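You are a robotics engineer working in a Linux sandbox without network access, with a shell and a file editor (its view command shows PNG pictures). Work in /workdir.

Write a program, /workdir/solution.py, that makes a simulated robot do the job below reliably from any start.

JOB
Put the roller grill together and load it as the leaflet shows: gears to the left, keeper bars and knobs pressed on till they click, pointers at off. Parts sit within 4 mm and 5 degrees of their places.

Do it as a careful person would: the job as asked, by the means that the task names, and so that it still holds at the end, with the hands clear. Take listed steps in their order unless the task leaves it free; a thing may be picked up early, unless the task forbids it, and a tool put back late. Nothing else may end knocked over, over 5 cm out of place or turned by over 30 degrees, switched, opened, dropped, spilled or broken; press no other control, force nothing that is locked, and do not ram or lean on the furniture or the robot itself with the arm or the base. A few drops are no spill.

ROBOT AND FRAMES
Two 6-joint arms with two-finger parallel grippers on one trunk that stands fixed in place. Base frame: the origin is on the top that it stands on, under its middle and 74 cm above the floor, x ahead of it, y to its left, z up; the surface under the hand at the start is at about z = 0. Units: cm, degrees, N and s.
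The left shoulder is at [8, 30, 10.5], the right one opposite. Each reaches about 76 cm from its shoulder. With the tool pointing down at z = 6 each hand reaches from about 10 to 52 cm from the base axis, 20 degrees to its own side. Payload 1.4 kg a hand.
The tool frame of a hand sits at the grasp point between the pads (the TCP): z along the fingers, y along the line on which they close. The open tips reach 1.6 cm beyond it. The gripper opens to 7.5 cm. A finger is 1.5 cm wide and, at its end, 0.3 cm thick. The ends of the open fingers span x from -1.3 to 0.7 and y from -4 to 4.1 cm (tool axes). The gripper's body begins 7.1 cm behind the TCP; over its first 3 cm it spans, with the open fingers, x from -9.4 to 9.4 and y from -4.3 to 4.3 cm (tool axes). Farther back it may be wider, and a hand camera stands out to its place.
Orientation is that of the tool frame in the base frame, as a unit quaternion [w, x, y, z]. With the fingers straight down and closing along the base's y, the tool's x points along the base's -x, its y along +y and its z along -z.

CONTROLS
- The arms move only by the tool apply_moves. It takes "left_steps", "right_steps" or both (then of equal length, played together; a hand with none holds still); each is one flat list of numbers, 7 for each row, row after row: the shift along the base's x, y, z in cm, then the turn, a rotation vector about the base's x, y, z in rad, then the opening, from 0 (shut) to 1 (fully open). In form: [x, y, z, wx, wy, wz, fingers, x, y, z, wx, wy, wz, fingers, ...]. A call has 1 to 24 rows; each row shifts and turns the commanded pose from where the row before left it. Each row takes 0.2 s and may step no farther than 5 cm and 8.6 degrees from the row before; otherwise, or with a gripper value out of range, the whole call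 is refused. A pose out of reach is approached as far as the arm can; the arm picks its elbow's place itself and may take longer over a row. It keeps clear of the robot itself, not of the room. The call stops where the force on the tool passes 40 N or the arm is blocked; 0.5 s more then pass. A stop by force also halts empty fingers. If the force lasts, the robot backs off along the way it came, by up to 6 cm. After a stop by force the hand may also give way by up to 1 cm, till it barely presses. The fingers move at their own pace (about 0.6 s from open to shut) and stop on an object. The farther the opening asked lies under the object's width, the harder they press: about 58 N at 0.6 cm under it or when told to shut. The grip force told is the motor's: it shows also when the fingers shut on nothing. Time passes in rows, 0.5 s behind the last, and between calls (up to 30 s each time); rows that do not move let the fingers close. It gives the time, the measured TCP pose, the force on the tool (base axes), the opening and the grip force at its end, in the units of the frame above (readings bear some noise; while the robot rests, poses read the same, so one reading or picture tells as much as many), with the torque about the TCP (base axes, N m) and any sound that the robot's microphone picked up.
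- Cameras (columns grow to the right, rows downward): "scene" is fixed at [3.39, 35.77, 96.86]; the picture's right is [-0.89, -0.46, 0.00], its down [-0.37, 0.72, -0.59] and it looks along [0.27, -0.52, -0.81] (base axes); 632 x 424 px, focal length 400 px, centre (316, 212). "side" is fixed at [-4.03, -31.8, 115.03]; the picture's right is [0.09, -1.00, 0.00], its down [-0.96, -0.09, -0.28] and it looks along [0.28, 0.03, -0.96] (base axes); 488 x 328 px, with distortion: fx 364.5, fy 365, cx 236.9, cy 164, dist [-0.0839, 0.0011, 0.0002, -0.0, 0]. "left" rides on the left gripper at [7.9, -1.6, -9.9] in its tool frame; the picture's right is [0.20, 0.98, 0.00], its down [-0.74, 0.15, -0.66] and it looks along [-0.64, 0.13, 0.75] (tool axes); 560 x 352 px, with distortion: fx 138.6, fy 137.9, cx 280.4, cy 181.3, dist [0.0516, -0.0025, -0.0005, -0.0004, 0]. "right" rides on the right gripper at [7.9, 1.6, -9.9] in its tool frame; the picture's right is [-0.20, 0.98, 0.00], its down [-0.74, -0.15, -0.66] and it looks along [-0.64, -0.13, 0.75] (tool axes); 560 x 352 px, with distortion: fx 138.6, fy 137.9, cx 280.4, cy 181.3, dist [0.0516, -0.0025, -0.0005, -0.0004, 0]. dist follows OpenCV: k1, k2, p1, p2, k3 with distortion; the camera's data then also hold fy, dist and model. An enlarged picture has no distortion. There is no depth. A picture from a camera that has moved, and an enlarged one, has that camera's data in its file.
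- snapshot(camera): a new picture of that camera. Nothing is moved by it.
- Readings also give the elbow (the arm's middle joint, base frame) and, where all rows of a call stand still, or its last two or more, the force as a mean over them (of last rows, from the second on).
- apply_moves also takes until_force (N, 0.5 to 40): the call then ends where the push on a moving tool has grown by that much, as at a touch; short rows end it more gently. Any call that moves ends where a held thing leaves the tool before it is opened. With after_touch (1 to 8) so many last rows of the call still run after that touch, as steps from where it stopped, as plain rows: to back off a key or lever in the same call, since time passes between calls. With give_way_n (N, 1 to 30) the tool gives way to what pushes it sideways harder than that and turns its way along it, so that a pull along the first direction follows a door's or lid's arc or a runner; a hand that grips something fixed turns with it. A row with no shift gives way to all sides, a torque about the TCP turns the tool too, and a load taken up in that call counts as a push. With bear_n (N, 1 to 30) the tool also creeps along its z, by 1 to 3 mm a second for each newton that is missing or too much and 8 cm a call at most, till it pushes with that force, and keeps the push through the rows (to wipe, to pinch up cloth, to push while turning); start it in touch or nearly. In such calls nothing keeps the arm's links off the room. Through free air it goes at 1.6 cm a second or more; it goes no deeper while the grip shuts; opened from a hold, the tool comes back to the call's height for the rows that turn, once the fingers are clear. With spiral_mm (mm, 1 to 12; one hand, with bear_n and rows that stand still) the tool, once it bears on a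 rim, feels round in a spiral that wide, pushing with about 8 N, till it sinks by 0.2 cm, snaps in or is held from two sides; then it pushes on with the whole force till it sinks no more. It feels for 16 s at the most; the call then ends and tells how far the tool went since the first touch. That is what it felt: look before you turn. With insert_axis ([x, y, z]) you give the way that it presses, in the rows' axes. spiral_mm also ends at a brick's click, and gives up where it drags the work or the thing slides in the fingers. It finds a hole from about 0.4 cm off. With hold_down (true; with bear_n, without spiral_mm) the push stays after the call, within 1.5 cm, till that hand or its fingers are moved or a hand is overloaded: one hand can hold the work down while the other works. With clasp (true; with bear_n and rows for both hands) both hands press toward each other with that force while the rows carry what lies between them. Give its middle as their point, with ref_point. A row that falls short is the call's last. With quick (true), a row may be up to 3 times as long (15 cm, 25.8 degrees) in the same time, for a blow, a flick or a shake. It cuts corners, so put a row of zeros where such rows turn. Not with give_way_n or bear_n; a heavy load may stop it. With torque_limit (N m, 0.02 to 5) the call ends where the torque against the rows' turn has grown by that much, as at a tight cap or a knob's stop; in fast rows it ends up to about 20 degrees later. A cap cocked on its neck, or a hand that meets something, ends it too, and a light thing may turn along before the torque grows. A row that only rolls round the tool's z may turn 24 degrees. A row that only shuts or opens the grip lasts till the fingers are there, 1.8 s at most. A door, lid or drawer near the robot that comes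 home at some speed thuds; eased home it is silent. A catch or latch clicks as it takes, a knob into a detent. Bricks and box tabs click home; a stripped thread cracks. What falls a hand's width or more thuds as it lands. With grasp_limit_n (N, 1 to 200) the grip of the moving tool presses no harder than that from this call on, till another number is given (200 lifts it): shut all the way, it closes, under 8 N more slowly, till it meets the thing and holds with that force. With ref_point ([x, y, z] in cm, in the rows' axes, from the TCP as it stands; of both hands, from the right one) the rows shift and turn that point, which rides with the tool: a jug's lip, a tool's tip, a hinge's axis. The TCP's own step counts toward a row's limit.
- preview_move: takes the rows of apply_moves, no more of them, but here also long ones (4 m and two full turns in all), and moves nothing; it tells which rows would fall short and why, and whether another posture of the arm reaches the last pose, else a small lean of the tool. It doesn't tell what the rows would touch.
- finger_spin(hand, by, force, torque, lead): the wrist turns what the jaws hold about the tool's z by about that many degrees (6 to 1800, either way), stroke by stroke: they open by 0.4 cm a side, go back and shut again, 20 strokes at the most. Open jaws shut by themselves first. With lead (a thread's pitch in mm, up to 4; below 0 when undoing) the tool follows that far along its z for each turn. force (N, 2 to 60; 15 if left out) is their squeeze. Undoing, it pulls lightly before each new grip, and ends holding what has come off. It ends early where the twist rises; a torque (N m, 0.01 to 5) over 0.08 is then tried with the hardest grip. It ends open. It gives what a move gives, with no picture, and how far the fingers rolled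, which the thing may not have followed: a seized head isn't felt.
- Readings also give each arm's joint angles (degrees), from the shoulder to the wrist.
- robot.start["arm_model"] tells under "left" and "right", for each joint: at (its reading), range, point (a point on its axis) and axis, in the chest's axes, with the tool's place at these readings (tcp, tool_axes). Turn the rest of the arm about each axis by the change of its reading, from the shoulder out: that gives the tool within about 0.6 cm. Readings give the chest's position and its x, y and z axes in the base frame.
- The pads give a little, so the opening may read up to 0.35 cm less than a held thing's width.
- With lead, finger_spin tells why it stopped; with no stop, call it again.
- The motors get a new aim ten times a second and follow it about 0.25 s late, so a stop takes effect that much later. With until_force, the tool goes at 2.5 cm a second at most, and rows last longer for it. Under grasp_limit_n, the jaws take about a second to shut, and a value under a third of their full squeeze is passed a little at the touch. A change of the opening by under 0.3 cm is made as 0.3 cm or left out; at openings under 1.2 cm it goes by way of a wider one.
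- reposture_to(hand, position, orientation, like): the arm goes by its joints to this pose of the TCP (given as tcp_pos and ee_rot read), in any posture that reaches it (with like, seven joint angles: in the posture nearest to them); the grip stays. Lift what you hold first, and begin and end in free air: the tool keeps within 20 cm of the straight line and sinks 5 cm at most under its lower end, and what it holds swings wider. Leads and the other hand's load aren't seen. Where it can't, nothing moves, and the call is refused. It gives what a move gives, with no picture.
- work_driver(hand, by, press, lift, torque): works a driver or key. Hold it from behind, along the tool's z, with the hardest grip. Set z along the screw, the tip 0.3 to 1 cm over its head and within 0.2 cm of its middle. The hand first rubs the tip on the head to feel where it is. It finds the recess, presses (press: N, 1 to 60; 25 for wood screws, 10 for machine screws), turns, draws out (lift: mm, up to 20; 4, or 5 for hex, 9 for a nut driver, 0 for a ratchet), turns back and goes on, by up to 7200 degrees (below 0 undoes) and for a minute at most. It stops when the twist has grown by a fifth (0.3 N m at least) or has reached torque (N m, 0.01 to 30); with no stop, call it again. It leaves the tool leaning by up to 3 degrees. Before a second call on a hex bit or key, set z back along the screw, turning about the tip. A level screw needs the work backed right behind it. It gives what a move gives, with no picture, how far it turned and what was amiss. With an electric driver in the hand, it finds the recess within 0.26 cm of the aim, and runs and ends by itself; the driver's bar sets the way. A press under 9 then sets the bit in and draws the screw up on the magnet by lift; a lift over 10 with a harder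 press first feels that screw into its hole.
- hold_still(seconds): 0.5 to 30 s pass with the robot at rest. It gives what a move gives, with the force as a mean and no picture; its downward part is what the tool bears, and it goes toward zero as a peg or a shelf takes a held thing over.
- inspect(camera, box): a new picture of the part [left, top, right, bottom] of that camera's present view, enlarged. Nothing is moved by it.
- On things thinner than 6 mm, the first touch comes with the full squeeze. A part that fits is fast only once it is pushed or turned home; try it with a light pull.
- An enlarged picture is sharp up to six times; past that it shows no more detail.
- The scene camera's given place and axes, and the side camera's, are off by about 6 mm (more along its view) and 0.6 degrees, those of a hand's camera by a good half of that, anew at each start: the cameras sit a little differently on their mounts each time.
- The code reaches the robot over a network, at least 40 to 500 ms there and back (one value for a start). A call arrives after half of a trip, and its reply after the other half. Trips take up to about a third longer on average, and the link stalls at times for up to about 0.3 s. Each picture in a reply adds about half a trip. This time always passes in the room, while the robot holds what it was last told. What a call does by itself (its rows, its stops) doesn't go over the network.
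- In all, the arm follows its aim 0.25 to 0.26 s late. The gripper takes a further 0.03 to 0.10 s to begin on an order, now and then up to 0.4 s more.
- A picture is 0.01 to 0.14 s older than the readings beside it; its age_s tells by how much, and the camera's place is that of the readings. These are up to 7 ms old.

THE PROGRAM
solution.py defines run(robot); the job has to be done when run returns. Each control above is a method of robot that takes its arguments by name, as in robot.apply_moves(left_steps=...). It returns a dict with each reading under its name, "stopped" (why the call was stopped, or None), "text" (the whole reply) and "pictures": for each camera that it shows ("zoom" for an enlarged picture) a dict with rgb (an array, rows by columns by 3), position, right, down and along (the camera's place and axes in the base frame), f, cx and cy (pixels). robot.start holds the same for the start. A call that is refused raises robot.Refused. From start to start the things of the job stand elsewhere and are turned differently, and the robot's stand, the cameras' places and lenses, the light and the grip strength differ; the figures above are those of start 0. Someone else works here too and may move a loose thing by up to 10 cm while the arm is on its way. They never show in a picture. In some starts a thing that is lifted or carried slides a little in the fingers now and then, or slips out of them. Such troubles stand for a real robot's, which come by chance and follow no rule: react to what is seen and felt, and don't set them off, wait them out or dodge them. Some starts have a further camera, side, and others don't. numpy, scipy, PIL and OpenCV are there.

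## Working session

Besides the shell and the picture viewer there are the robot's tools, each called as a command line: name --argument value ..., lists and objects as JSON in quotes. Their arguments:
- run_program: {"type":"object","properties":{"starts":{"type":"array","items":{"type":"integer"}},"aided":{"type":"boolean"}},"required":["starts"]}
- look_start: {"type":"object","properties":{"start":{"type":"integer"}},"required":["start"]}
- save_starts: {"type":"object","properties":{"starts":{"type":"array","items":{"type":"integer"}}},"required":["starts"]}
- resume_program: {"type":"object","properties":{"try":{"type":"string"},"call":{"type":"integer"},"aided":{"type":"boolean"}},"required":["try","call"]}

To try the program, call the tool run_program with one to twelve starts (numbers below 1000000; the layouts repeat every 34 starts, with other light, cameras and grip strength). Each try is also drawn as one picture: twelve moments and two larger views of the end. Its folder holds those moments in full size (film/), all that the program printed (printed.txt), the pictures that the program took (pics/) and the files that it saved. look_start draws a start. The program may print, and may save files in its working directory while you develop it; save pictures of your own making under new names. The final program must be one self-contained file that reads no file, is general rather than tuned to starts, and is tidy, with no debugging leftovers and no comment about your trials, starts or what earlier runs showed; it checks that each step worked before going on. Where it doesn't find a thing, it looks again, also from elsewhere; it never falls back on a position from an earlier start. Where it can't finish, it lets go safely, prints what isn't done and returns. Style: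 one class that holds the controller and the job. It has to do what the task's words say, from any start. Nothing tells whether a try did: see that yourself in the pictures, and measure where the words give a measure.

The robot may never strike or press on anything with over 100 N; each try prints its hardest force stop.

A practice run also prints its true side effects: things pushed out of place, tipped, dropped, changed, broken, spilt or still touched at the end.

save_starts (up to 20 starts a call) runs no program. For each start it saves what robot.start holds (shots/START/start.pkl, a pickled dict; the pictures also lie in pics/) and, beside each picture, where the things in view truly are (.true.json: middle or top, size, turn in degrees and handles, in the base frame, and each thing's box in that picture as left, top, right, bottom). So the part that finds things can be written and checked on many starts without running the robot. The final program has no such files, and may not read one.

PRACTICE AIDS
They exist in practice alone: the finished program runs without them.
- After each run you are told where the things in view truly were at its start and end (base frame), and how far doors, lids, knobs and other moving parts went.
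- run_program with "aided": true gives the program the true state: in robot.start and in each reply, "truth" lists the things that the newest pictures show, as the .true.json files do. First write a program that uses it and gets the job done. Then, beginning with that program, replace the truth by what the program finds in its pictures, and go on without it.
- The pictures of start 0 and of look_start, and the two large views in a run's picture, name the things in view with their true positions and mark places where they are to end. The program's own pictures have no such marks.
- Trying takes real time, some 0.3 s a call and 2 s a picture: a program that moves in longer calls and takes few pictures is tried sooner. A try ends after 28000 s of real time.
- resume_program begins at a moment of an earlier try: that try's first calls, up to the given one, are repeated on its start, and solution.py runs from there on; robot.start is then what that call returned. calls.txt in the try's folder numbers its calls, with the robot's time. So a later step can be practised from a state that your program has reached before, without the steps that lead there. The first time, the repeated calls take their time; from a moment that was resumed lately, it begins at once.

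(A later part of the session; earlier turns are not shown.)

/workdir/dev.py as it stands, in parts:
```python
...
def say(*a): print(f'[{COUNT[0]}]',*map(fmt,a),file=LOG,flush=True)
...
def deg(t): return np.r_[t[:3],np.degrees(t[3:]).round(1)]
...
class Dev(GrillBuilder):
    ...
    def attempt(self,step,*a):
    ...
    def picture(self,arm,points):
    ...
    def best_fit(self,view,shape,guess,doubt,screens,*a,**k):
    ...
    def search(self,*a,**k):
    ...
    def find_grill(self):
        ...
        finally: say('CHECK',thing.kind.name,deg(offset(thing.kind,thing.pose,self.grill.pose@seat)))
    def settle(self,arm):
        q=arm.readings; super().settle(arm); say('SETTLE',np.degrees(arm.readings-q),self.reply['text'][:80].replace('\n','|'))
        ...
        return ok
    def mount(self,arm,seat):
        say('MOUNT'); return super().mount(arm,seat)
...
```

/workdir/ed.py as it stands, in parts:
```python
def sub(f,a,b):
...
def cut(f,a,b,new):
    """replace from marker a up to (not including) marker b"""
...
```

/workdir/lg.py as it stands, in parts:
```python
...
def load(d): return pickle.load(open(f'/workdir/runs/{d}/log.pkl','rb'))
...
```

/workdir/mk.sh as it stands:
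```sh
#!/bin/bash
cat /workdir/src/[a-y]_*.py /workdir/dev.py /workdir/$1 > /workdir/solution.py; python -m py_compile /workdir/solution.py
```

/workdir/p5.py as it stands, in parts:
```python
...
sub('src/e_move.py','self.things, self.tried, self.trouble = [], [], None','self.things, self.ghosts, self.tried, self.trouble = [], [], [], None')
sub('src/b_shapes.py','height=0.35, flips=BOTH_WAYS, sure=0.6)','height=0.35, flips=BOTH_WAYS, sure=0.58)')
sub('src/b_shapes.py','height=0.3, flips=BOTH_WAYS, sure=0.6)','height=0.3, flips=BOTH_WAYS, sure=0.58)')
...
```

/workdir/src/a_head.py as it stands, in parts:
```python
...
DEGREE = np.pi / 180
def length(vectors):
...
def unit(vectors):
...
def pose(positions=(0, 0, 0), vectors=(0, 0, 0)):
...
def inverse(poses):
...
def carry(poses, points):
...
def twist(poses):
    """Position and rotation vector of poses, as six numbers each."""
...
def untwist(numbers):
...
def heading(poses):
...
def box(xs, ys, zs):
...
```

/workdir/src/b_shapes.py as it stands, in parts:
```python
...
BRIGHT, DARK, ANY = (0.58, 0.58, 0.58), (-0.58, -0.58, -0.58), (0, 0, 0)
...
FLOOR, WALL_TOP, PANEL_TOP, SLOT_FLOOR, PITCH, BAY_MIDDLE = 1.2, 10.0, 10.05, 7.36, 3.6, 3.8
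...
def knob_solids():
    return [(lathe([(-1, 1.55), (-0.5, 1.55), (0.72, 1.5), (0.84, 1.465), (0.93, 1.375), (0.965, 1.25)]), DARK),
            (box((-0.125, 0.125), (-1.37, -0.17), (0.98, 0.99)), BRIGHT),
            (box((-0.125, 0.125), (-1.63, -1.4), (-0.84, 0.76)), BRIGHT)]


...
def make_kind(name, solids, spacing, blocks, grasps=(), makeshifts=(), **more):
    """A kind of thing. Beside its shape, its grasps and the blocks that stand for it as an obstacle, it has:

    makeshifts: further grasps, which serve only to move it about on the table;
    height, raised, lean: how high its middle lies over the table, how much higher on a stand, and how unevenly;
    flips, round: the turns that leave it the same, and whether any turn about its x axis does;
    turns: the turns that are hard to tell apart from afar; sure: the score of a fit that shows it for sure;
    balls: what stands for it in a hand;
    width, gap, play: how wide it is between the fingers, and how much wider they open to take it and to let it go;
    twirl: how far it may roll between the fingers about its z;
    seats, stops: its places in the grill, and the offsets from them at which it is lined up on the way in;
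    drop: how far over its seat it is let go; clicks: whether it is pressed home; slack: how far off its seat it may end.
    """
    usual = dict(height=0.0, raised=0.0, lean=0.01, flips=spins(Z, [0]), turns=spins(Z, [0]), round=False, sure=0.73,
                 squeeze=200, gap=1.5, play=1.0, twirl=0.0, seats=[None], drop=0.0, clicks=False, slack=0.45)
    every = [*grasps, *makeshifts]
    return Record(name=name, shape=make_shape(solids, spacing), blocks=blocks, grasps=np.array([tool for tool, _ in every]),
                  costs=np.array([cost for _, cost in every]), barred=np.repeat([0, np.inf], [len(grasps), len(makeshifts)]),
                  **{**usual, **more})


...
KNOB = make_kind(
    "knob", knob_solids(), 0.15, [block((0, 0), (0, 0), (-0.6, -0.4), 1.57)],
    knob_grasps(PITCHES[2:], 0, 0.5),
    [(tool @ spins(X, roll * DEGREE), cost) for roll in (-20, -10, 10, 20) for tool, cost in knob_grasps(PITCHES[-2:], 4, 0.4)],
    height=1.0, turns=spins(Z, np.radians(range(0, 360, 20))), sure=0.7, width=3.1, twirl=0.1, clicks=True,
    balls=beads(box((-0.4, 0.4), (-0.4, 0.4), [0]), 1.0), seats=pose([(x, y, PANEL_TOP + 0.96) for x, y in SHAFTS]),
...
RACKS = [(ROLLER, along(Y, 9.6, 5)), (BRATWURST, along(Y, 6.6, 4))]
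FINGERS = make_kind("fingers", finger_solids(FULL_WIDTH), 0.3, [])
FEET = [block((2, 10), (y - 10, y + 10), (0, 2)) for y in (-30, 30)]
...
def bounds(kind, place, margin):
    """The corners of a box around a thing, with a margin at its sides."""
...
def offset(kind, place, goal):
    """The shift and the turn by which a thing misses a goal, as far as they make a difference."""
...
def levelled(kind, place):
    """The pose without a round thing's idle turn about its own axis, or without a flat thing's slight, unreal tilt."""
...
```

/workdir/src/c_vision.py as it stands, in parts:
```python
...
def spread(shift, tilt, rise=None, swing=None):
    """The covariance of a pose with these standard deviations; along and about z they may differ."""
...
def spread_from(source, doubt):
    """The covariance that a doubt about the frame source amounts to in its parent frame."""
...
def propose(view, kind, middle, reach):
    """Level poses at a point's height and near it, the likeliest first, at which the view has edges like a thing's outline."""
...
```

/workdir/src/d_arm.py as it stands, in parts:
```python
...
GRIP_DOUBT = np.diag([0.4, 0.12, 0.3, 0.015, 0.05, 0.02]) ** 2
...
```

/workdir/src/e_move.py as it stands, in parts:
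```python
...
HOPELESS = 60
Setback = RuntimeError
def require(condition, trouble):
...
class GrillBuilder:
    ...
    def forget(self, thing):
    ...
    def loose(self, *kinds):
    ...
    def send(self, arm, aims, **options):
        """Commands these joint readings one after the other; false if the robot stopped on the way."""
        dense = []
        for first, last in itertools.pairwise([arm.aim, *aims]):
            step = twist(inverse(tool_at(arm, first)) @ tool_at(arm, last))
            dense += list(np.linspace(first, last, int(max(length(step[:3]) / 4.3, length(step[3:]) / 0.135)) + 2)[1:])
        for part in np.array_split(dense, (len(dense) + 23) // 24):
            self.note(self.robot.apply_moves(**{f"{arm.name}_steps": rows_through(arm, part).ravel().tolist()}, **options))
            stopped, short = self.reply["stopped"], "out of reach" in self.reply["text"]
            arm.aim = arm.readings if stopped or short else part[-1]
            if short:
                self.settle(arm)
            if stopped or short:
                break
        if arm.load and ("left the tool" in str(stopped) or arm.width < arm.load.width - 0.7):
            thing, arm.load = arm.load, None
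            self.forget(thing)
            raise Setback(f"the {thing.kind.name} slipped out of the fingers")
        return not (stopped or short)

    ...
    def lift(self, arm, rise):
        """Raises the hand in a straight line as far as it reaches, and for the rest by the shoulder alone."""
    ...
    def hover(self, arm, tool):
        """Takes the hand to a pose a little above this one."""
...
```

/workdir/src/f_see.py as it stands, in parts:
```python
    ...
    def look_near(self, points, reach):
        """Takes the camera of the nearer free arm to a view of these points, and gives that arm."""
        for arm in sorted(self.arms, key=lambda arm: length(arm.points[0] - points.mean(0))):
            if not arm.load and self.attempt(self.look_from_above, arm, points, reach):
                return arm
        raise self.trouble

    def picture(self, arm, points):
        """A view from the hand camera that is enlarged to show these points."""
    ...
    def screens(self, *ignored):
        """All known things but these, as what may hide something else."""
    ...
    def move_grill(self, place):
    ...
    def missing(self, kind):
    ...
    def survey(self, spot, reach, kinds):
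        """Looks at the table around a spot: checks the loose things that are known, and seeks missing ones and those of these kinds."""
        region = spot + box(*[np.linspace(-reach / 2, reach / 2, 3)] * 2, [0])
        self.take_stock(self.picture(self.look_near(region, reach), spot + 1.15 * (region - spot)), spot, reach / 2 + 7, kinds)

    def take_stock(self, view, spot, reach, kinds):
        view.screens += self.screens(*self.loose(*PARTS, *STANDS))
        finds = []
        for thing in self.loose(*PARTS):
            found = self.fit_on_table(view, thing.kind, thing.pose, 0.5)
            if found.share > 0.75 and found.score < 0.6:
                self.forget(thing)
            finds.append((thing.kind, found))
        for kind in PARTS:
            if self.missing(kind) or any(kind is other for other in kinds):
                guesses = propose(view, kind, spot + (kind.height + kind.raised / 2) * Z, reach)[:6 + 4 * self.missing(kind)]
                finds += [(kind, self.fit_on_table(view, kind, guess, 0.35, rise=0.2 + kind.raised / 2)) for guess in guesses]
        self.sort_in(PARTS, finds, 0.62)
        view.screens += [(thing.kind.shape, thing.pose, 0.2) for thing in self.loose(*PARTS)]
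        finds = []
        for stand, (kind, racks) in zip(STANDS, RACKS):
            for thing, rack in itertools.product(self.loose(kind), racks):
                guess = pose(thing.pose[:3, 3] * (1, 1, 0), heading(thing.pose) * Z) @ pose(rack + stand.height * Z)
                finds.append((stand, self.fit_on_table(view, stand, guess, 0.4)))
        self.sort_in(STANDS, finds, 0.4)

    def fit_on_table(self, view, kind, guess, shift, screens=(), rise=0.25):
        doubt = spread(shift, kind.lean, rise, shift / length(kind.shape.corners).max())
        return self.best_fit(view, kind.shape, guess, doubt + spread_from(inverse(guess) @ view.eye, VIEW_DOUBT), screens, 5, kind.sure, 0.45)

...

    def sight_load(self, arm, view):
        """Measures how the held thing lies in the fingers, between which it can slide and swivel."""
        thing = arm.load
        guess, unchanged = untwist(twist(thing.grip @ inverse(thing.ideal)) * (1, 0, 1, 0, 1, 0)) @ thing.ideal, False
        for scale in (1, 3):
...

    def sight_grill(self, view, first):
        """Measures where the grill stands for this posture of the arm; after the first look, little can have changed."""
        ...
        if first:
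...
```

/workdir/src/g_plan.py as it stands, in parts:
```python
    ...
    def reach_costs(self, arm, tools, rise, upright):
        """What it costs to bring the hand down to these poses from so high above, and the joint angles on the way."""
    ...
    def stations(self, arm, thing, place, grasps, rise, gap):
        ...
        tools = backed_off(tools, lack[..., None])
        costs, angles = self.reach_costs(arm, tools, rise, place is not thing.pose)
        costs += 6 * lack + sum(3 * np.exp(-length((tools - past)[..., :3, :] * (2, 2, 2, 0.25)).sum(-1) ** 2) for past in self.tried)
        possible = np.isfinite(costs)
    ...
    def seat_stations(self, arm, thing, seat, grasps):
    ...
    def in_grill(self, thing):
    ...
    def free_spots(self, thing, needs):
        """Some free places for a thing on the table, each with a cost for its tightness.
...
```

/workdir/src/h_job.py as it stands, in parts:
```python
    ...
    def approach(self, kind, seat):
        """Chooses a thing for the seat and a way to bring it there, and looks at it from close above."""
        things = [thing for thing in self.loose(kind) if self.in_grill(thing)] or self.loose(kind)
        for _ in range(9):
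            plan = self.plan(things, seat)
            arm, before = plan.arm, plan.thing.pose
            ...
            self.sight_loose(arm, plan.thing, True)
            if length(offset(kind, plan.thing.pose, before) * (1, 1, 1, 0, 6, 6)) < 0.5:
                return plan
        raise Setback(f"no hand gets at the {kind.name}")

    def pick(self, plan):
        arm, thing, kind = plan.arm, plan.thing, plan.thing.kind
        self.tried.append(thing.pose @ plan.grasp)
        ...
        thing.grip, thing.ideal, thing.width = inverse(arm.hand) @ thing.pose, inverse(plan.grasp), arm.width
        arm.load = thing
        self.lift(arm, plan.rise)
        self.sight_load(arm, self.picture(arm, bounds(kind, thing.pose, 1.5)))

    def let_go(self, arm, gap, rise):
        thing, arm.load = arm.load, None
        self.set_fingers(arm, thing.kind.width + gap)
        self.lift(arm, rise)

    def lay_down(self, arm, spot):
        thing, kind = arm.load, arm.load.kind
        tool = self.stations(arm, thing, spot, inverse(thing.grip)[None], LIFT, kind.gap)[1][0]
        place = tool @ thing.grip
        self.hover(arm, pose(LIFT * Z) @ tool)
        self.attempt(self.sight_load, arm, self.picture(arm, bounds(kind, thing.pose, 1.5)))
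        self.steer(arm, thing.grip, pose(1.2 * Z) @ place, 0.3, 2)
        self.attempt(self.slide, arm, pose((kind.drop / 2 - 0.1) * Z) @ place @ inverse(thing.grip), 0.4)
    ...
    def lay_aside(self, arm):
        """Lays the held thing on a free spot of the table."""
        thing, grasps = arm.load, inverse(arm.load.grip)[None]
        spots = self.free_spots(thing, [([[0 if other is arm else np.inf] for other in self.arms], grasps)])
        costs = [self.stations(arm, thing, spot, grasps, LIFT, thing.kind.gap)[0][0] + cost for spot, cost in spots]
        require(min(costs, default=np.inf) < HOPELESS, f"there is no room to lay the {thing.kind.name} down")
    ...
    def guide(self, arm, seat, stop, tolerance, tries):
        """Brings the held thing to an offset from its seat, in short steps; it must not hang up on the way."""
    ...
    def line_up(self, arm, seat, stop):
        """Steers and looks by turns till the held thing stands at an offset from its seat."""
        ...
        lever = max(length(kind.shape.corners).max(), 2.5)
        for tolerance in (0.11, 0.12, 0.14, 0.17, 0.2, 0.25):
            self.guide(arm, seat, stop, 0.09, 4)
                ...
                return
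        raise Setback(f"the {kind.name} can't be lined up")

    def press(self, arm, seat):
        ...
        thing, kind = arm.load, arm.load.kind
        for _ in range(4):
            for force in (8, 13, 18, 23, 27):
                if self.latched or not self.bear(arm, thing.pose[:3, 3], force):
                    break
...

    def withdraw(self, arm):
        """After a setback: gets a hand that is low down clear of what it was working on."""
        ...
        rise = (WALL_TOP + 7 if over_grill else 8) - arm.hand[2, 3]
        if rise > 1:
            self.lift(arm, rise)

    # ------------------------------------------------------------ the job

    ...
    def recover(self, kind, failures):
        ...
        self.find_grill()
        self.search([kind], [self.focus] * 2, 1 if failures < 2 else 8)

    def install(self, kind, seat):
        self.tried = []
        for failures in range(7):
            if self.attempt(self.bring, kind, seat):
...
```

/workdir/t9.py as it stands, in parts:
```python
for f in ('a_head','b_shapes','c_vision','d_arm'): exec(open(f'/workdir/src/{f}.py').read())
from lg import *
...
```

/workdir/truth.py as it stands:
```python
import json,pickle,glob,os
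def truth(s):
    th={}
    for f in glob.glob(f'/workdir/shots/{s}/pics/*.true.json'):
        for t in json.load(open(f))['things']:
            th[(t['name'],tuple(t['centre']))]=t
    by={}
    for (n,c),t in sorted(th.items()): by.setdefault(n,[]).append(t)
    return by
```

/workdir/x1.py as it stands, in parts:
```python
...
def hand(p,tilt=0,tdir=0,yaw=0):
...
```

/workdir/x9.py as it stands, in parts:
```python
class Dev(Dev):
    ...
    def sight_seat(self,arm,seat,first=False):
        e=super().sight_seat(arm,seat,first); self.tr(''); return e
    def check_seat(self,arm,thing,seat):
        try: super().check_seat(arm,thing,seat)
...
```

```bash
cd /workdir && cat ed.py && cp -r src old/src_1000 && cat > p7.py <<'E'
from ed import *
sub('b_shapes','''            (box((-0.125, 0.125), (-1.63, -1.4), (-0.84, 0.76)), BRIGHT)]
''','''            (np.vstack([box((-0.125, 0.125), (-1.63, -radius), [z]) for z, radius in ((-0.84, 1.55), (0.76, 1.5))]), BRIGHT)]


def shows_pointer(knob, eye):
    """Whether a knob's pointer, on its top or at its side, shows well enough from an eye to tell its heading."""
    way = unit(carry(inverse(knob), eye[:3, 3]))
    return way[2] > 0.5 or way[1] < -0.55
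''')
sub('b_shapes','''    twirl: how far it may roll between the fingers about its z;
''','')
sub('b_shapes','twirl=0.0, ','')
sub('b_shapes','twirl=0.1, ','')
cut('f_see','    def sight_load','    def sight_grill','''    def sight_load(self, arm, view, scales=(0.3, 1, 3)):
        """Measures how the held thing lies in the fingers. It can slide and swivel there, but a big change has to show clearly."""
        thing, best = arm.load, None
        guess = untwist(twist(thing.grip @ inverse(thing.ideal)) * (1, 0, 1, 0, 1, 0)) @ thing.ideal
        twirl = spread(0, 0, 0, 0.1 * (thing.kind is KNOB and shows_pointer(thing.pose, view.eye)))
        for scale in scales:
            doubt = spread_from(inverse(guess), GRIP_DOUBT * np.square((scale, 1, scale, 1, scale, 1))) + twirl
            found = self.best_fit(view, thing.kind.shape, arm.hand @ guess, doubt, self.screens(thing), 8 if scale >= 1 else 2)
            if best is None or (found.score > max(best.score + 0.05, 0.55) and found.share > 0.2):
                best = found
            if best.score > (0.6 if scale >= 1 else 0.78):
                break
        require(best.score > 0.48 or best.share < 0.3, f"the {thing.kind.name} doesn't lie in the fingers as it should")
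        if best.score > 0.52 and best.share > 0.2:
            thing.pose, thing.grip = best.pose, inverse(arm.hand) @ best.pose

''')
cut('f_see','    def check_seat',None,'''    def sight_placed(self, arm, thing, seat):
        """Measures a thing that was let go at its seat."""
        kind, corners = thing.kind, thing.kind.shape.corners
        view = self.picture(arm, carry(self.grill.pose @ seat, corners + 7 * np.sign(corners)))
        self.sight_grill(view, True)
        goal = self.grill.pose @ seat
        if kind is KNOB:
            view = self.picture(arm, bounds(kind, goal, 1))
        found = self.best_fit(view, kind.shape, goal, spread(0.25, 0.02, 0.2, 0.3 / length(corners).max()), self.screens(thing), 8)
        require(found.score > 0.58 and found.share > 0.25, f"the {kind.name} doesn't show in its place")
        thing.pose = found.pose
''')
sub('h_job','''        for _ in range(9):
            plan = self.plan(things, seat)''','''        tolerance = 0.5
        for _ in range(9):
            plan = self.plan(things, seat)''')
sub('h_job','''(1, 1, 1, 0, 6, 6)) < 0.5:
                return plan
''','''(1, 1, 1, 0, 5, 5)) < tolerance:
                return plan
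            tolerance += 0.2
''')
sub('h_job','''    def pick(self, plan):
''','''    def grasp(self, plan):
''')
sub('h_job','''        arm.load = thing
        self.lift(arm, plan.rise)
        self.sight_load(arm, self.picture(arm, bounds(kind, thing.pose, 1.5)))
''','''        arm.load = thing

    def fetch(self, kind, seat):
        """Takes a thing for the seat into a hand that can bring it there, and gives that arm. A knob on its shaft stays on it."""
        for _ in range(4):
            plan = self.approach(kind, seat)
            self.grasp(plan)
            if kind is KNOB and self.latched:
                return plan.arm
            self.lift(plan.arm, plan.rise)
            self.sight_load(plan.arm, self.picture(plan.arm, bounds(kind, plan.thing.pose, 1.5)), (1, 3))
            if plan.spot is None:
                return plan.arm
            self.lay_down(plan.arm, plan.spot)
        raise Setback(f"the {kind.name} can't be passed on to its place")
''')
cut('h_job','        for tolerance in (0.11','        raise Setback(f"the {kind.name} can\'t be lined up")','''        for count, tolerance in enumerate((0.11, 0.12, 0.14, 0.17, 0.2, 0.25, 0.3, 0.35)):
            self.guide(arm, seat, stop, 0.09, 4)
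            before = self.grill.pose
            error = self.sight_seat(arm, seat) - np.r_[np.add(stop, kind.drop * Z), 0, 0, 0]
            if count:
                self.move_grill(before @ untwist(0.6 * twist(inverse(before) @ self.grill.pose)))
            if length(error * (1, 1, 0.3, 0, 0, 0.7 * lever)) < tolerance:
                return
''')
cut('h_job','    def mount(self','    def withdraw','''    def present(self, arm, seat):
        """Carries the held thing to the grill and lines it up with its seat."""
        thing, kind = arm.load, arm.load.kind
        costs, tools = self.seat_stations(arm, thing, seat, inverse(thing.grip)[None])
        require(costs[0] < HOPELESS, f"the hand can't get the {kind.name} to its place")
        renaming = inverse(tools[0] @ thing.grip) @ self.grill.pose @ pose(kind.drop * Z) @ seat
        thing.grip, thing.ideal = thing.grip @ renaming, thing.ideal @ renaming
        self.hover(arm, pose((kind.stops[0][2] + 0.7) * Z) @ tools[0])
        self.sight_seat(arm, seat, True)
        self.guide(arm, seat, np.add(kind.stops[0], 0.9 * Z), 0.25, 4)
        self.sight_seat(arm, seat)
        self.latched = False
        for stop in kind.stops:
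            self.line_up(arm, seat, stop)

    def centre(self, arm, seat):
        """Checks that the held thing is down in its seat, and makes up for a drift to the side."""
        kind = arm.load.kind
        for count in range(3):
            error = self.sight_seat(arm, seat)[:3] - kind.drop * Z
            if length(error[:2]) < 0.7 * kind.slack or count == 2:
                break
            self.guide(arm, seat, (0, 0, max(error[2], 0)), 0.12, 2)
        require(length(error[:2]) < kind.slack + 0.15 and error[2] < 1, f"the {kind.name} doesn't go into its place")

    def mount(self, arm, seat):
        """Puts the held thing into its seat."""
        kind, fresh = arm.load.kind, not (arm.load.kind is KNOB and self.latched)
        if fresh:
            self.present(arm, seat)
        lags = arm.lags.copy()
        if fresh:
            self.attempt(self.guide, arm, seat, (0, 0, 0), 0.15, 2)
        require(arm.load, self.trouble)
        (self.press if kind.clicks else self.centre)(arm, seat)
        arm.lags = lags

    def confirm(self, arm, thing, seat):
        """Looks, if need be from several sides, whether a thing sits in its seat; till then it counts as loose."""
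        kind, errors = thing.kind, []
        thing.seat, thing.pose = None, self.grill.pose @ seat
        for count in range(4):
            if count == 2:
                self.attempt(self.find_grill)
            if count or kind is KNOB:
                self.attempt(self.look_from_above, arm, bounds(kind, self.grill.pose @ seat, 2), 22)
            if self.attempt(self.sight_placed, arm, thing, seat):
                errors.append(offset(kind, thing.pose, self.grill.pose @ seat))
                error = np.median(errors, axis=0)
                if length(error[:3] * (1, 1, 0.5 if kind.clicks else 1)) < kind.slack and np.abs(error[3:]).max() < 2.8 * DEGREE:
                    thing.seat = seat
                    return self.move_grill(self.grill.pose)
        thing.pose = levelled(kind, thing.pose)
        raise Setback(f"the {kind.name} doesn't sit in its place")

''')
cut('h_job','''        for _ in range(4):
            plan = self.approach(kind, seat)
            self.pick(plan)''','        raise self.trouble\n\n    def recover','''        arm = self.fetch(kind, seat)
        thing, self.grill_known = arm.load, False
        for _ in range(3):
            require(arm.load, self.trouble)
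            if self.attempt(self.mount, arm, seat):
                self.attempt(self.let_go, arm, kind.play, max(5, WALL_TOP + 3 - arm.hand[2, 3]))
                return self.confirm(arm, thing, seat)
            self.focus = thing.pose[:3, 3] * (1, 1, 0)
            self.withdraw(arm)
            self.find_grill()
''')
sub('h_job','''        self.tried = []
        for failures''','''        self.tried, self.latched = [], False
        for failures''')
E
python p7.py && grep -n "check_seat\|pick(" src/*.py dev.py mock.py x9.py
```

```text
def sub(f,a,b):
    f='/workdir/'+f; s=open(f).read(); assert s.count(a)==1,(f,s.count(a),a); open(f,'w').write(s.replace(a,b))
def cut(f,a,b,new):
    """replace from marker a up to (not including) marker b"""
    f='/workdir/'+f; s=open(f).read(); i=s.index(a); j=s.index(b,i+1) if b else len(s); open(f,'w').write(s[:i]+new+s[j:])Traceback (most recent call last):
  File "/workdir/p7.py", line 2, in <module>
    sub('b_shapes','''            (box((-0.125, 0.125), (-1.63, -1.4), (-0.84, 0.76)), BRIGHT)]
    ~~~^^^^^^^^^^^^^^^^^^^^^^^^^^^^^^^^^^^^^^^^^^^^^^^^^^^^^^^^^^^^^^^^^^^^^^^^^^^^^^^^^^^^^^^^
    ''','''            (np.vstack([box((-0.125, 0.125), (-1.63, -radius), [z]) for z, radius in ((-0.84, 1.55), (0.76, 1.5))]), BRIGHT)]
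    ^^^^^^^^^^^^^^^^^^^^^^^^^^^^^^^^^^^^^^^^^^^^^^^^^^^^^^^^^^^^^^^^^^^^^^^^^^^^^^^^^^^^^^^^^^^^^^^^^^^^^^^^^^^^^^^^^^^^^^^^^^^^^^^^^^^^
    ...<5 lines>...
        return way[2] > 0.5 or way[1] < -0.55
        ^^^^^^^^^^^^^^^^^^^^^^^^^^^^^^^^^^^^^
    ''')
    ^^^^
  File "/workdir/ed.py", line 2, in sub
    f='/workdir/'+f; s=open(f).read(); assert s.count(a)==1,(f,s.count(a),a); open(f,'w').write(s.replace(a,b))
                       ~~~~^^^
FileNotFoundError: [Errno 2] No such file or directory: '/workdir/b_shapes'
```

```bash
cd /workdir && cat > ed.py <<'E'
import os
def path(f): return '/workdir/'+f if os.path.exists('/workdir/'+f) else f'/workdir/src/{f}.py'
def sub(f,a,b):
    f=path(f); s=open(f).read(); assert s.count(a)==1,(f,s.count(a),a); open(f,'w').write(s.replace(a,b))
def cut(f,a,b,new):
    """replace from marker a up to (not including) marker b"""
    f=path(f); s=open(f).read(); i=s.index(a); j=s.index(b,i+1) if b else len(s); open(f,'w').write(s[:i]+new+s[j:])
E
python p7.py && cat > p8.py <<'E'
from ed import *
sub('h_job','''            if kind is KNOB and self.latched:
                return plan.arm
''','''            self.latched &= kind is KNOB and self.in_grill(plan.thing)
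            if self.latched:
                return plan.arm
''')
sub('h_job','''        kind, fresh = arm.load.kind, not (arm.load.kind is KNOB and self.latched)
        if fresh:
            self.present(arm, seat)
        lags = arm.lags.copy()
        if fresh:
            self.attempt(self.guide, arm, seat, (0, 0, 0), 0.15, 2)
        require(arm.load, self.trouble)
        (self.press if kind.clicks else self.centre)(arm, seat)
        arm.lags = lags
''','''        kind, lags = arm.load.kind, arm.lags.copy()
        if not self.latched:
            self.present(arm, seat)
            lags = arm.lags.copy()
            self.attempt(self.guide, arm, seat, (0, 0, 0), 0.15, 2)
            require(arm.load, self.trouble)
        (self.press if kind.clicks else self.centre)(arm, seat)
        arm.lags = lags
''')
sub('h_job','''        self.sight_seat(arm, seat)
        self.latched = False
        for stop in kind.stops:
            self.line_up(arm, seat, stop)
''','''        self.sight_seat(arm, seat)
        for stop in kind.stops:
            self.line_up(arm, seat, stop)
        self.latched = False
''')
sub('h_job','''        if rise > 1:
            self.lift(arm, rise)
''','''        if rise > 1:
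            self.lift(arm, rise)
        self.latched &= not arm.load
''')
sub('h_job','''            self.focus = thing.pose[:3, 3] * (1, 1, 0)
            self.withdraw(arm)''','''            self.withdraw(arm)''')
sub('e_move','''            self.forget(thing)
            raise Setback''','''            self.forget(thing)
            self.focus = thing.pose[:3, 3] * (1, 1, 0)
            raise Setback''')
sub('h_job','''        arm.load = thing

''','''        arm.load, thing.origin = thing, thing.pose

''')
sub('h_job','''        """Lays the held thing on a free spot of the table."""
        thing, grasps = arm.load, inverse(arm.load.grip)[None]
        spots = self.free_spots(thing, [([[0 if other is arm else np.inf] for other in self.arms], grasps)])
''','''        """Lays the held thing on a free spot of the table, or else back where it was."""
        thing, grasps = arm.load, inverse(arm.load.grip)[None]
        spots = self.free_spots(thing, [([[0 if other is arm else np.inf] for other in self.arms], grasps)]) + [(thing.origin, HOPELESS / 2)]
''')
sub('h_job','''        self.search([kind], [self.focus] * 2, 1 if failures < 2 else 8)
''','''        self.search([kind], [self.focus, carry(self.grill.pose, 8 * Z)] * 2, 1 if failures < 2 else 8)
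''')
sub('f_see','''        """Looks at the table around a spot: checks''','''        """Looks around a spot on the table or in the grill: checks''')
sub('f_see','''                guesses = propose(view, kind, spot + (kind.height + kind.raised / 2) * Z, reach)[:6 + 4 * self.missing(kind)]
                finds += [(kind, self.fit_on_table(view, kind, guess, 0.35, rise=0.2 + kind.raised / 2)) for guess in guesses]
''','''                for level, rise in GRILL_LEVELS if spot[2] else [(kind.height + kind.raised / 2, 0.2 + kind.raised / 2)]:
                    guesses = propose(view, kind, np.r_[spot[:2], level], reach)[:6 + 4 * self.missing(kind)]
                    finds += [(kind, self.fit_on_table(view, kind, guess, 0.35, rise=rise)) for guess in guesses]
''')
sub('f_see','''        doubt = spread(shift, kind.lean, rise, shift / length(kind.shape.corners).max())
''','''        lean = 0.08 if guess[2, 3] > 5 else kind.lean
        doubt = spread(shift, lean, rise, shift / length(kind.shape.corners).max())
''')
sub('b_shapes','''FINGERS = make_kind''','''GRILL_LEVELS = [(3.2, 0.9), (7.9, 0.8), (9.6, 0.8), (11.2, 0.8)]
FINGERS = make_kind''')
sub('g_plan','''        costs, angles = self.reach_costs(arm, tools, rise, place is not thing.pose)
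''','''        costs, angles = self.reach_costs(arm, tools, rise, upright=place is not thing.pose)
''')
cut('dev.py','    def check_seat','    def settle','''    def sight_placed(self,arm,thing,seat):
        super().sight_placed(arm,thing,seat); say('CHECK',thing.kind.name,deg(offset(thing.kind,thing.pose,self.grill.pose@seat)))
''')
E
python p8.py && ./mk.sh x0.py && cat mock.py | head -60; cat x9.py
```

```text
import os; os.environ["OMP_NUM_THREADS"]=os.environ["OPENBLAS_NUM_THREADS"]="1"
import pickle,glob,time,sys
exec(''.join(open(_f).read() for _f in sorted(glob.glob('/workdir/src/[a-y]_*.py'))))
from truth import truth
np.set_printoptions(precision=1,suppress=True,linewidth=190)
NAMES={'roller grill':GRILL,'drip pan':PAN,'steel roller':ROLLER,'keeper bar':KEEPER,'dial knob':KNOB,'bratwurst':BRATWURST,'roller rest':REST,'sausage board':BOARD}
LEAF=pickle.load(open('/workdir/leaf.pkl','rb'))
def true_pose(t):
    c=np.array(t['centre'],float)
    if t['name']=='roller grill': c[2]=0
    if t['name'] in('roller rest','sausage board'): c[2]=0.33
    return pose(c,Z*np.radians(t['yaw']))
class Mock(GrillBuilder):
    def __init__(s,n):
        super().__init__(Record(start=pickle.load(open(f'/workdir/shots/{n}/start.pkl','rb'))))
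        tr=truth(n); s.unseen=[]
        s.things=[make_thing(NAMES[k],true_pose(t)) for k,v in tr.items() for t in v if k in NAMES]
        s.grill=[t for t in s.things if t.kind is GRILL][0]
        for stand,part,h in((BOARD,BRATWURST,2),(REST,ROLLER,2.5)):
            up=[t.pose for t in s.loose(part) if t.pose[2,3]>h]
            if not s.loose(stand) and up: s.things.append(make_thing(stand,pose(np.mean([p[:3,3] for p in up],0)*(1,1,0)+0.33*Z,heading(up[0])*Z)))
        x,y,a=LEAF[n]; s.things.append(make_thing(LEAFLET,pose((x,y,0),Z*np.radians(a))@spins(X,-30*DEGREE))); s.table=block((-6,74),(y-50,y+50),(-50,50))
        for arm in s.arms: s.jump(arm,arm.parked)
    def jump(s,arm,q): arm.angles=q; arm.hand=tool_at(arm,q)
if __name__=='__main__':
  for n in map(int,sys.argv[1:]) if sys.argv[1:] else range(34):
    c=Mock(n); out=[]; t0=time.time()
    for kind in PARTS:
        o=kind.name[:2]+':'
        for seat in kind.seats:
            for hop in range(4):
                loose=c.loose(kind)
                if not loose: o+=' ?'; break
                try: p=c.plan(loose,seat)
                except Setback: o+=' FAIL'+str([t.pose[:2,3].round() for t in loose][0]); break
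                o+=f' {p.arm.name[0].upper()}{p.totals.min():.0f}'
                if p.spot is not None: p.thing.pose=p.spot; o+='>'; continue
                p.thing.pose=c.grill.pose@seat; p.thing.seat=seat; break
        out.append(o.replace('> ','>'))
    print(n,' | '.join(out),f'{time.time()-t0:.0f}s',flush=True)
class Dev(Dev):
    def assemble(self):
        self.calibrate(); self.find_leaflet(); self.search(PARTS,least=4); self.unseen=[]
        for seat in KNOB.seats: self.install(KNOB,seat)
    def tr(self,tag):
        T=self.robot.truth; g=[t for t in T if t['name']=='roller grill']
        if g:
            G=true_pose(g[0]); ks=[inverse(G)@true_pose(t) for t in T if t['name']=='dial knob' and t['centre'][2]>9]
            say('TRUE',tag,*[xyz(k) for k in ks])
    def sight_seat(self,arm,seat,first=False):
        e=super().sight_seat(arm,seat,first); self.tr(''); return e
    def check_seat(self,arm,thing,seat):
        try: super().check_seat(arm,thing,seat)
        finally: self.tr('check')
    def trim(self,arm,seat):
        self.sight_seat(arm,seat)
        if seat[1,3]>0:
            say('TURN'); self.steer(arm,arm.load.grip,arm.load.pose@spins(Z,0.15),0.12,2)
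        super().trim(arm,seat)
```

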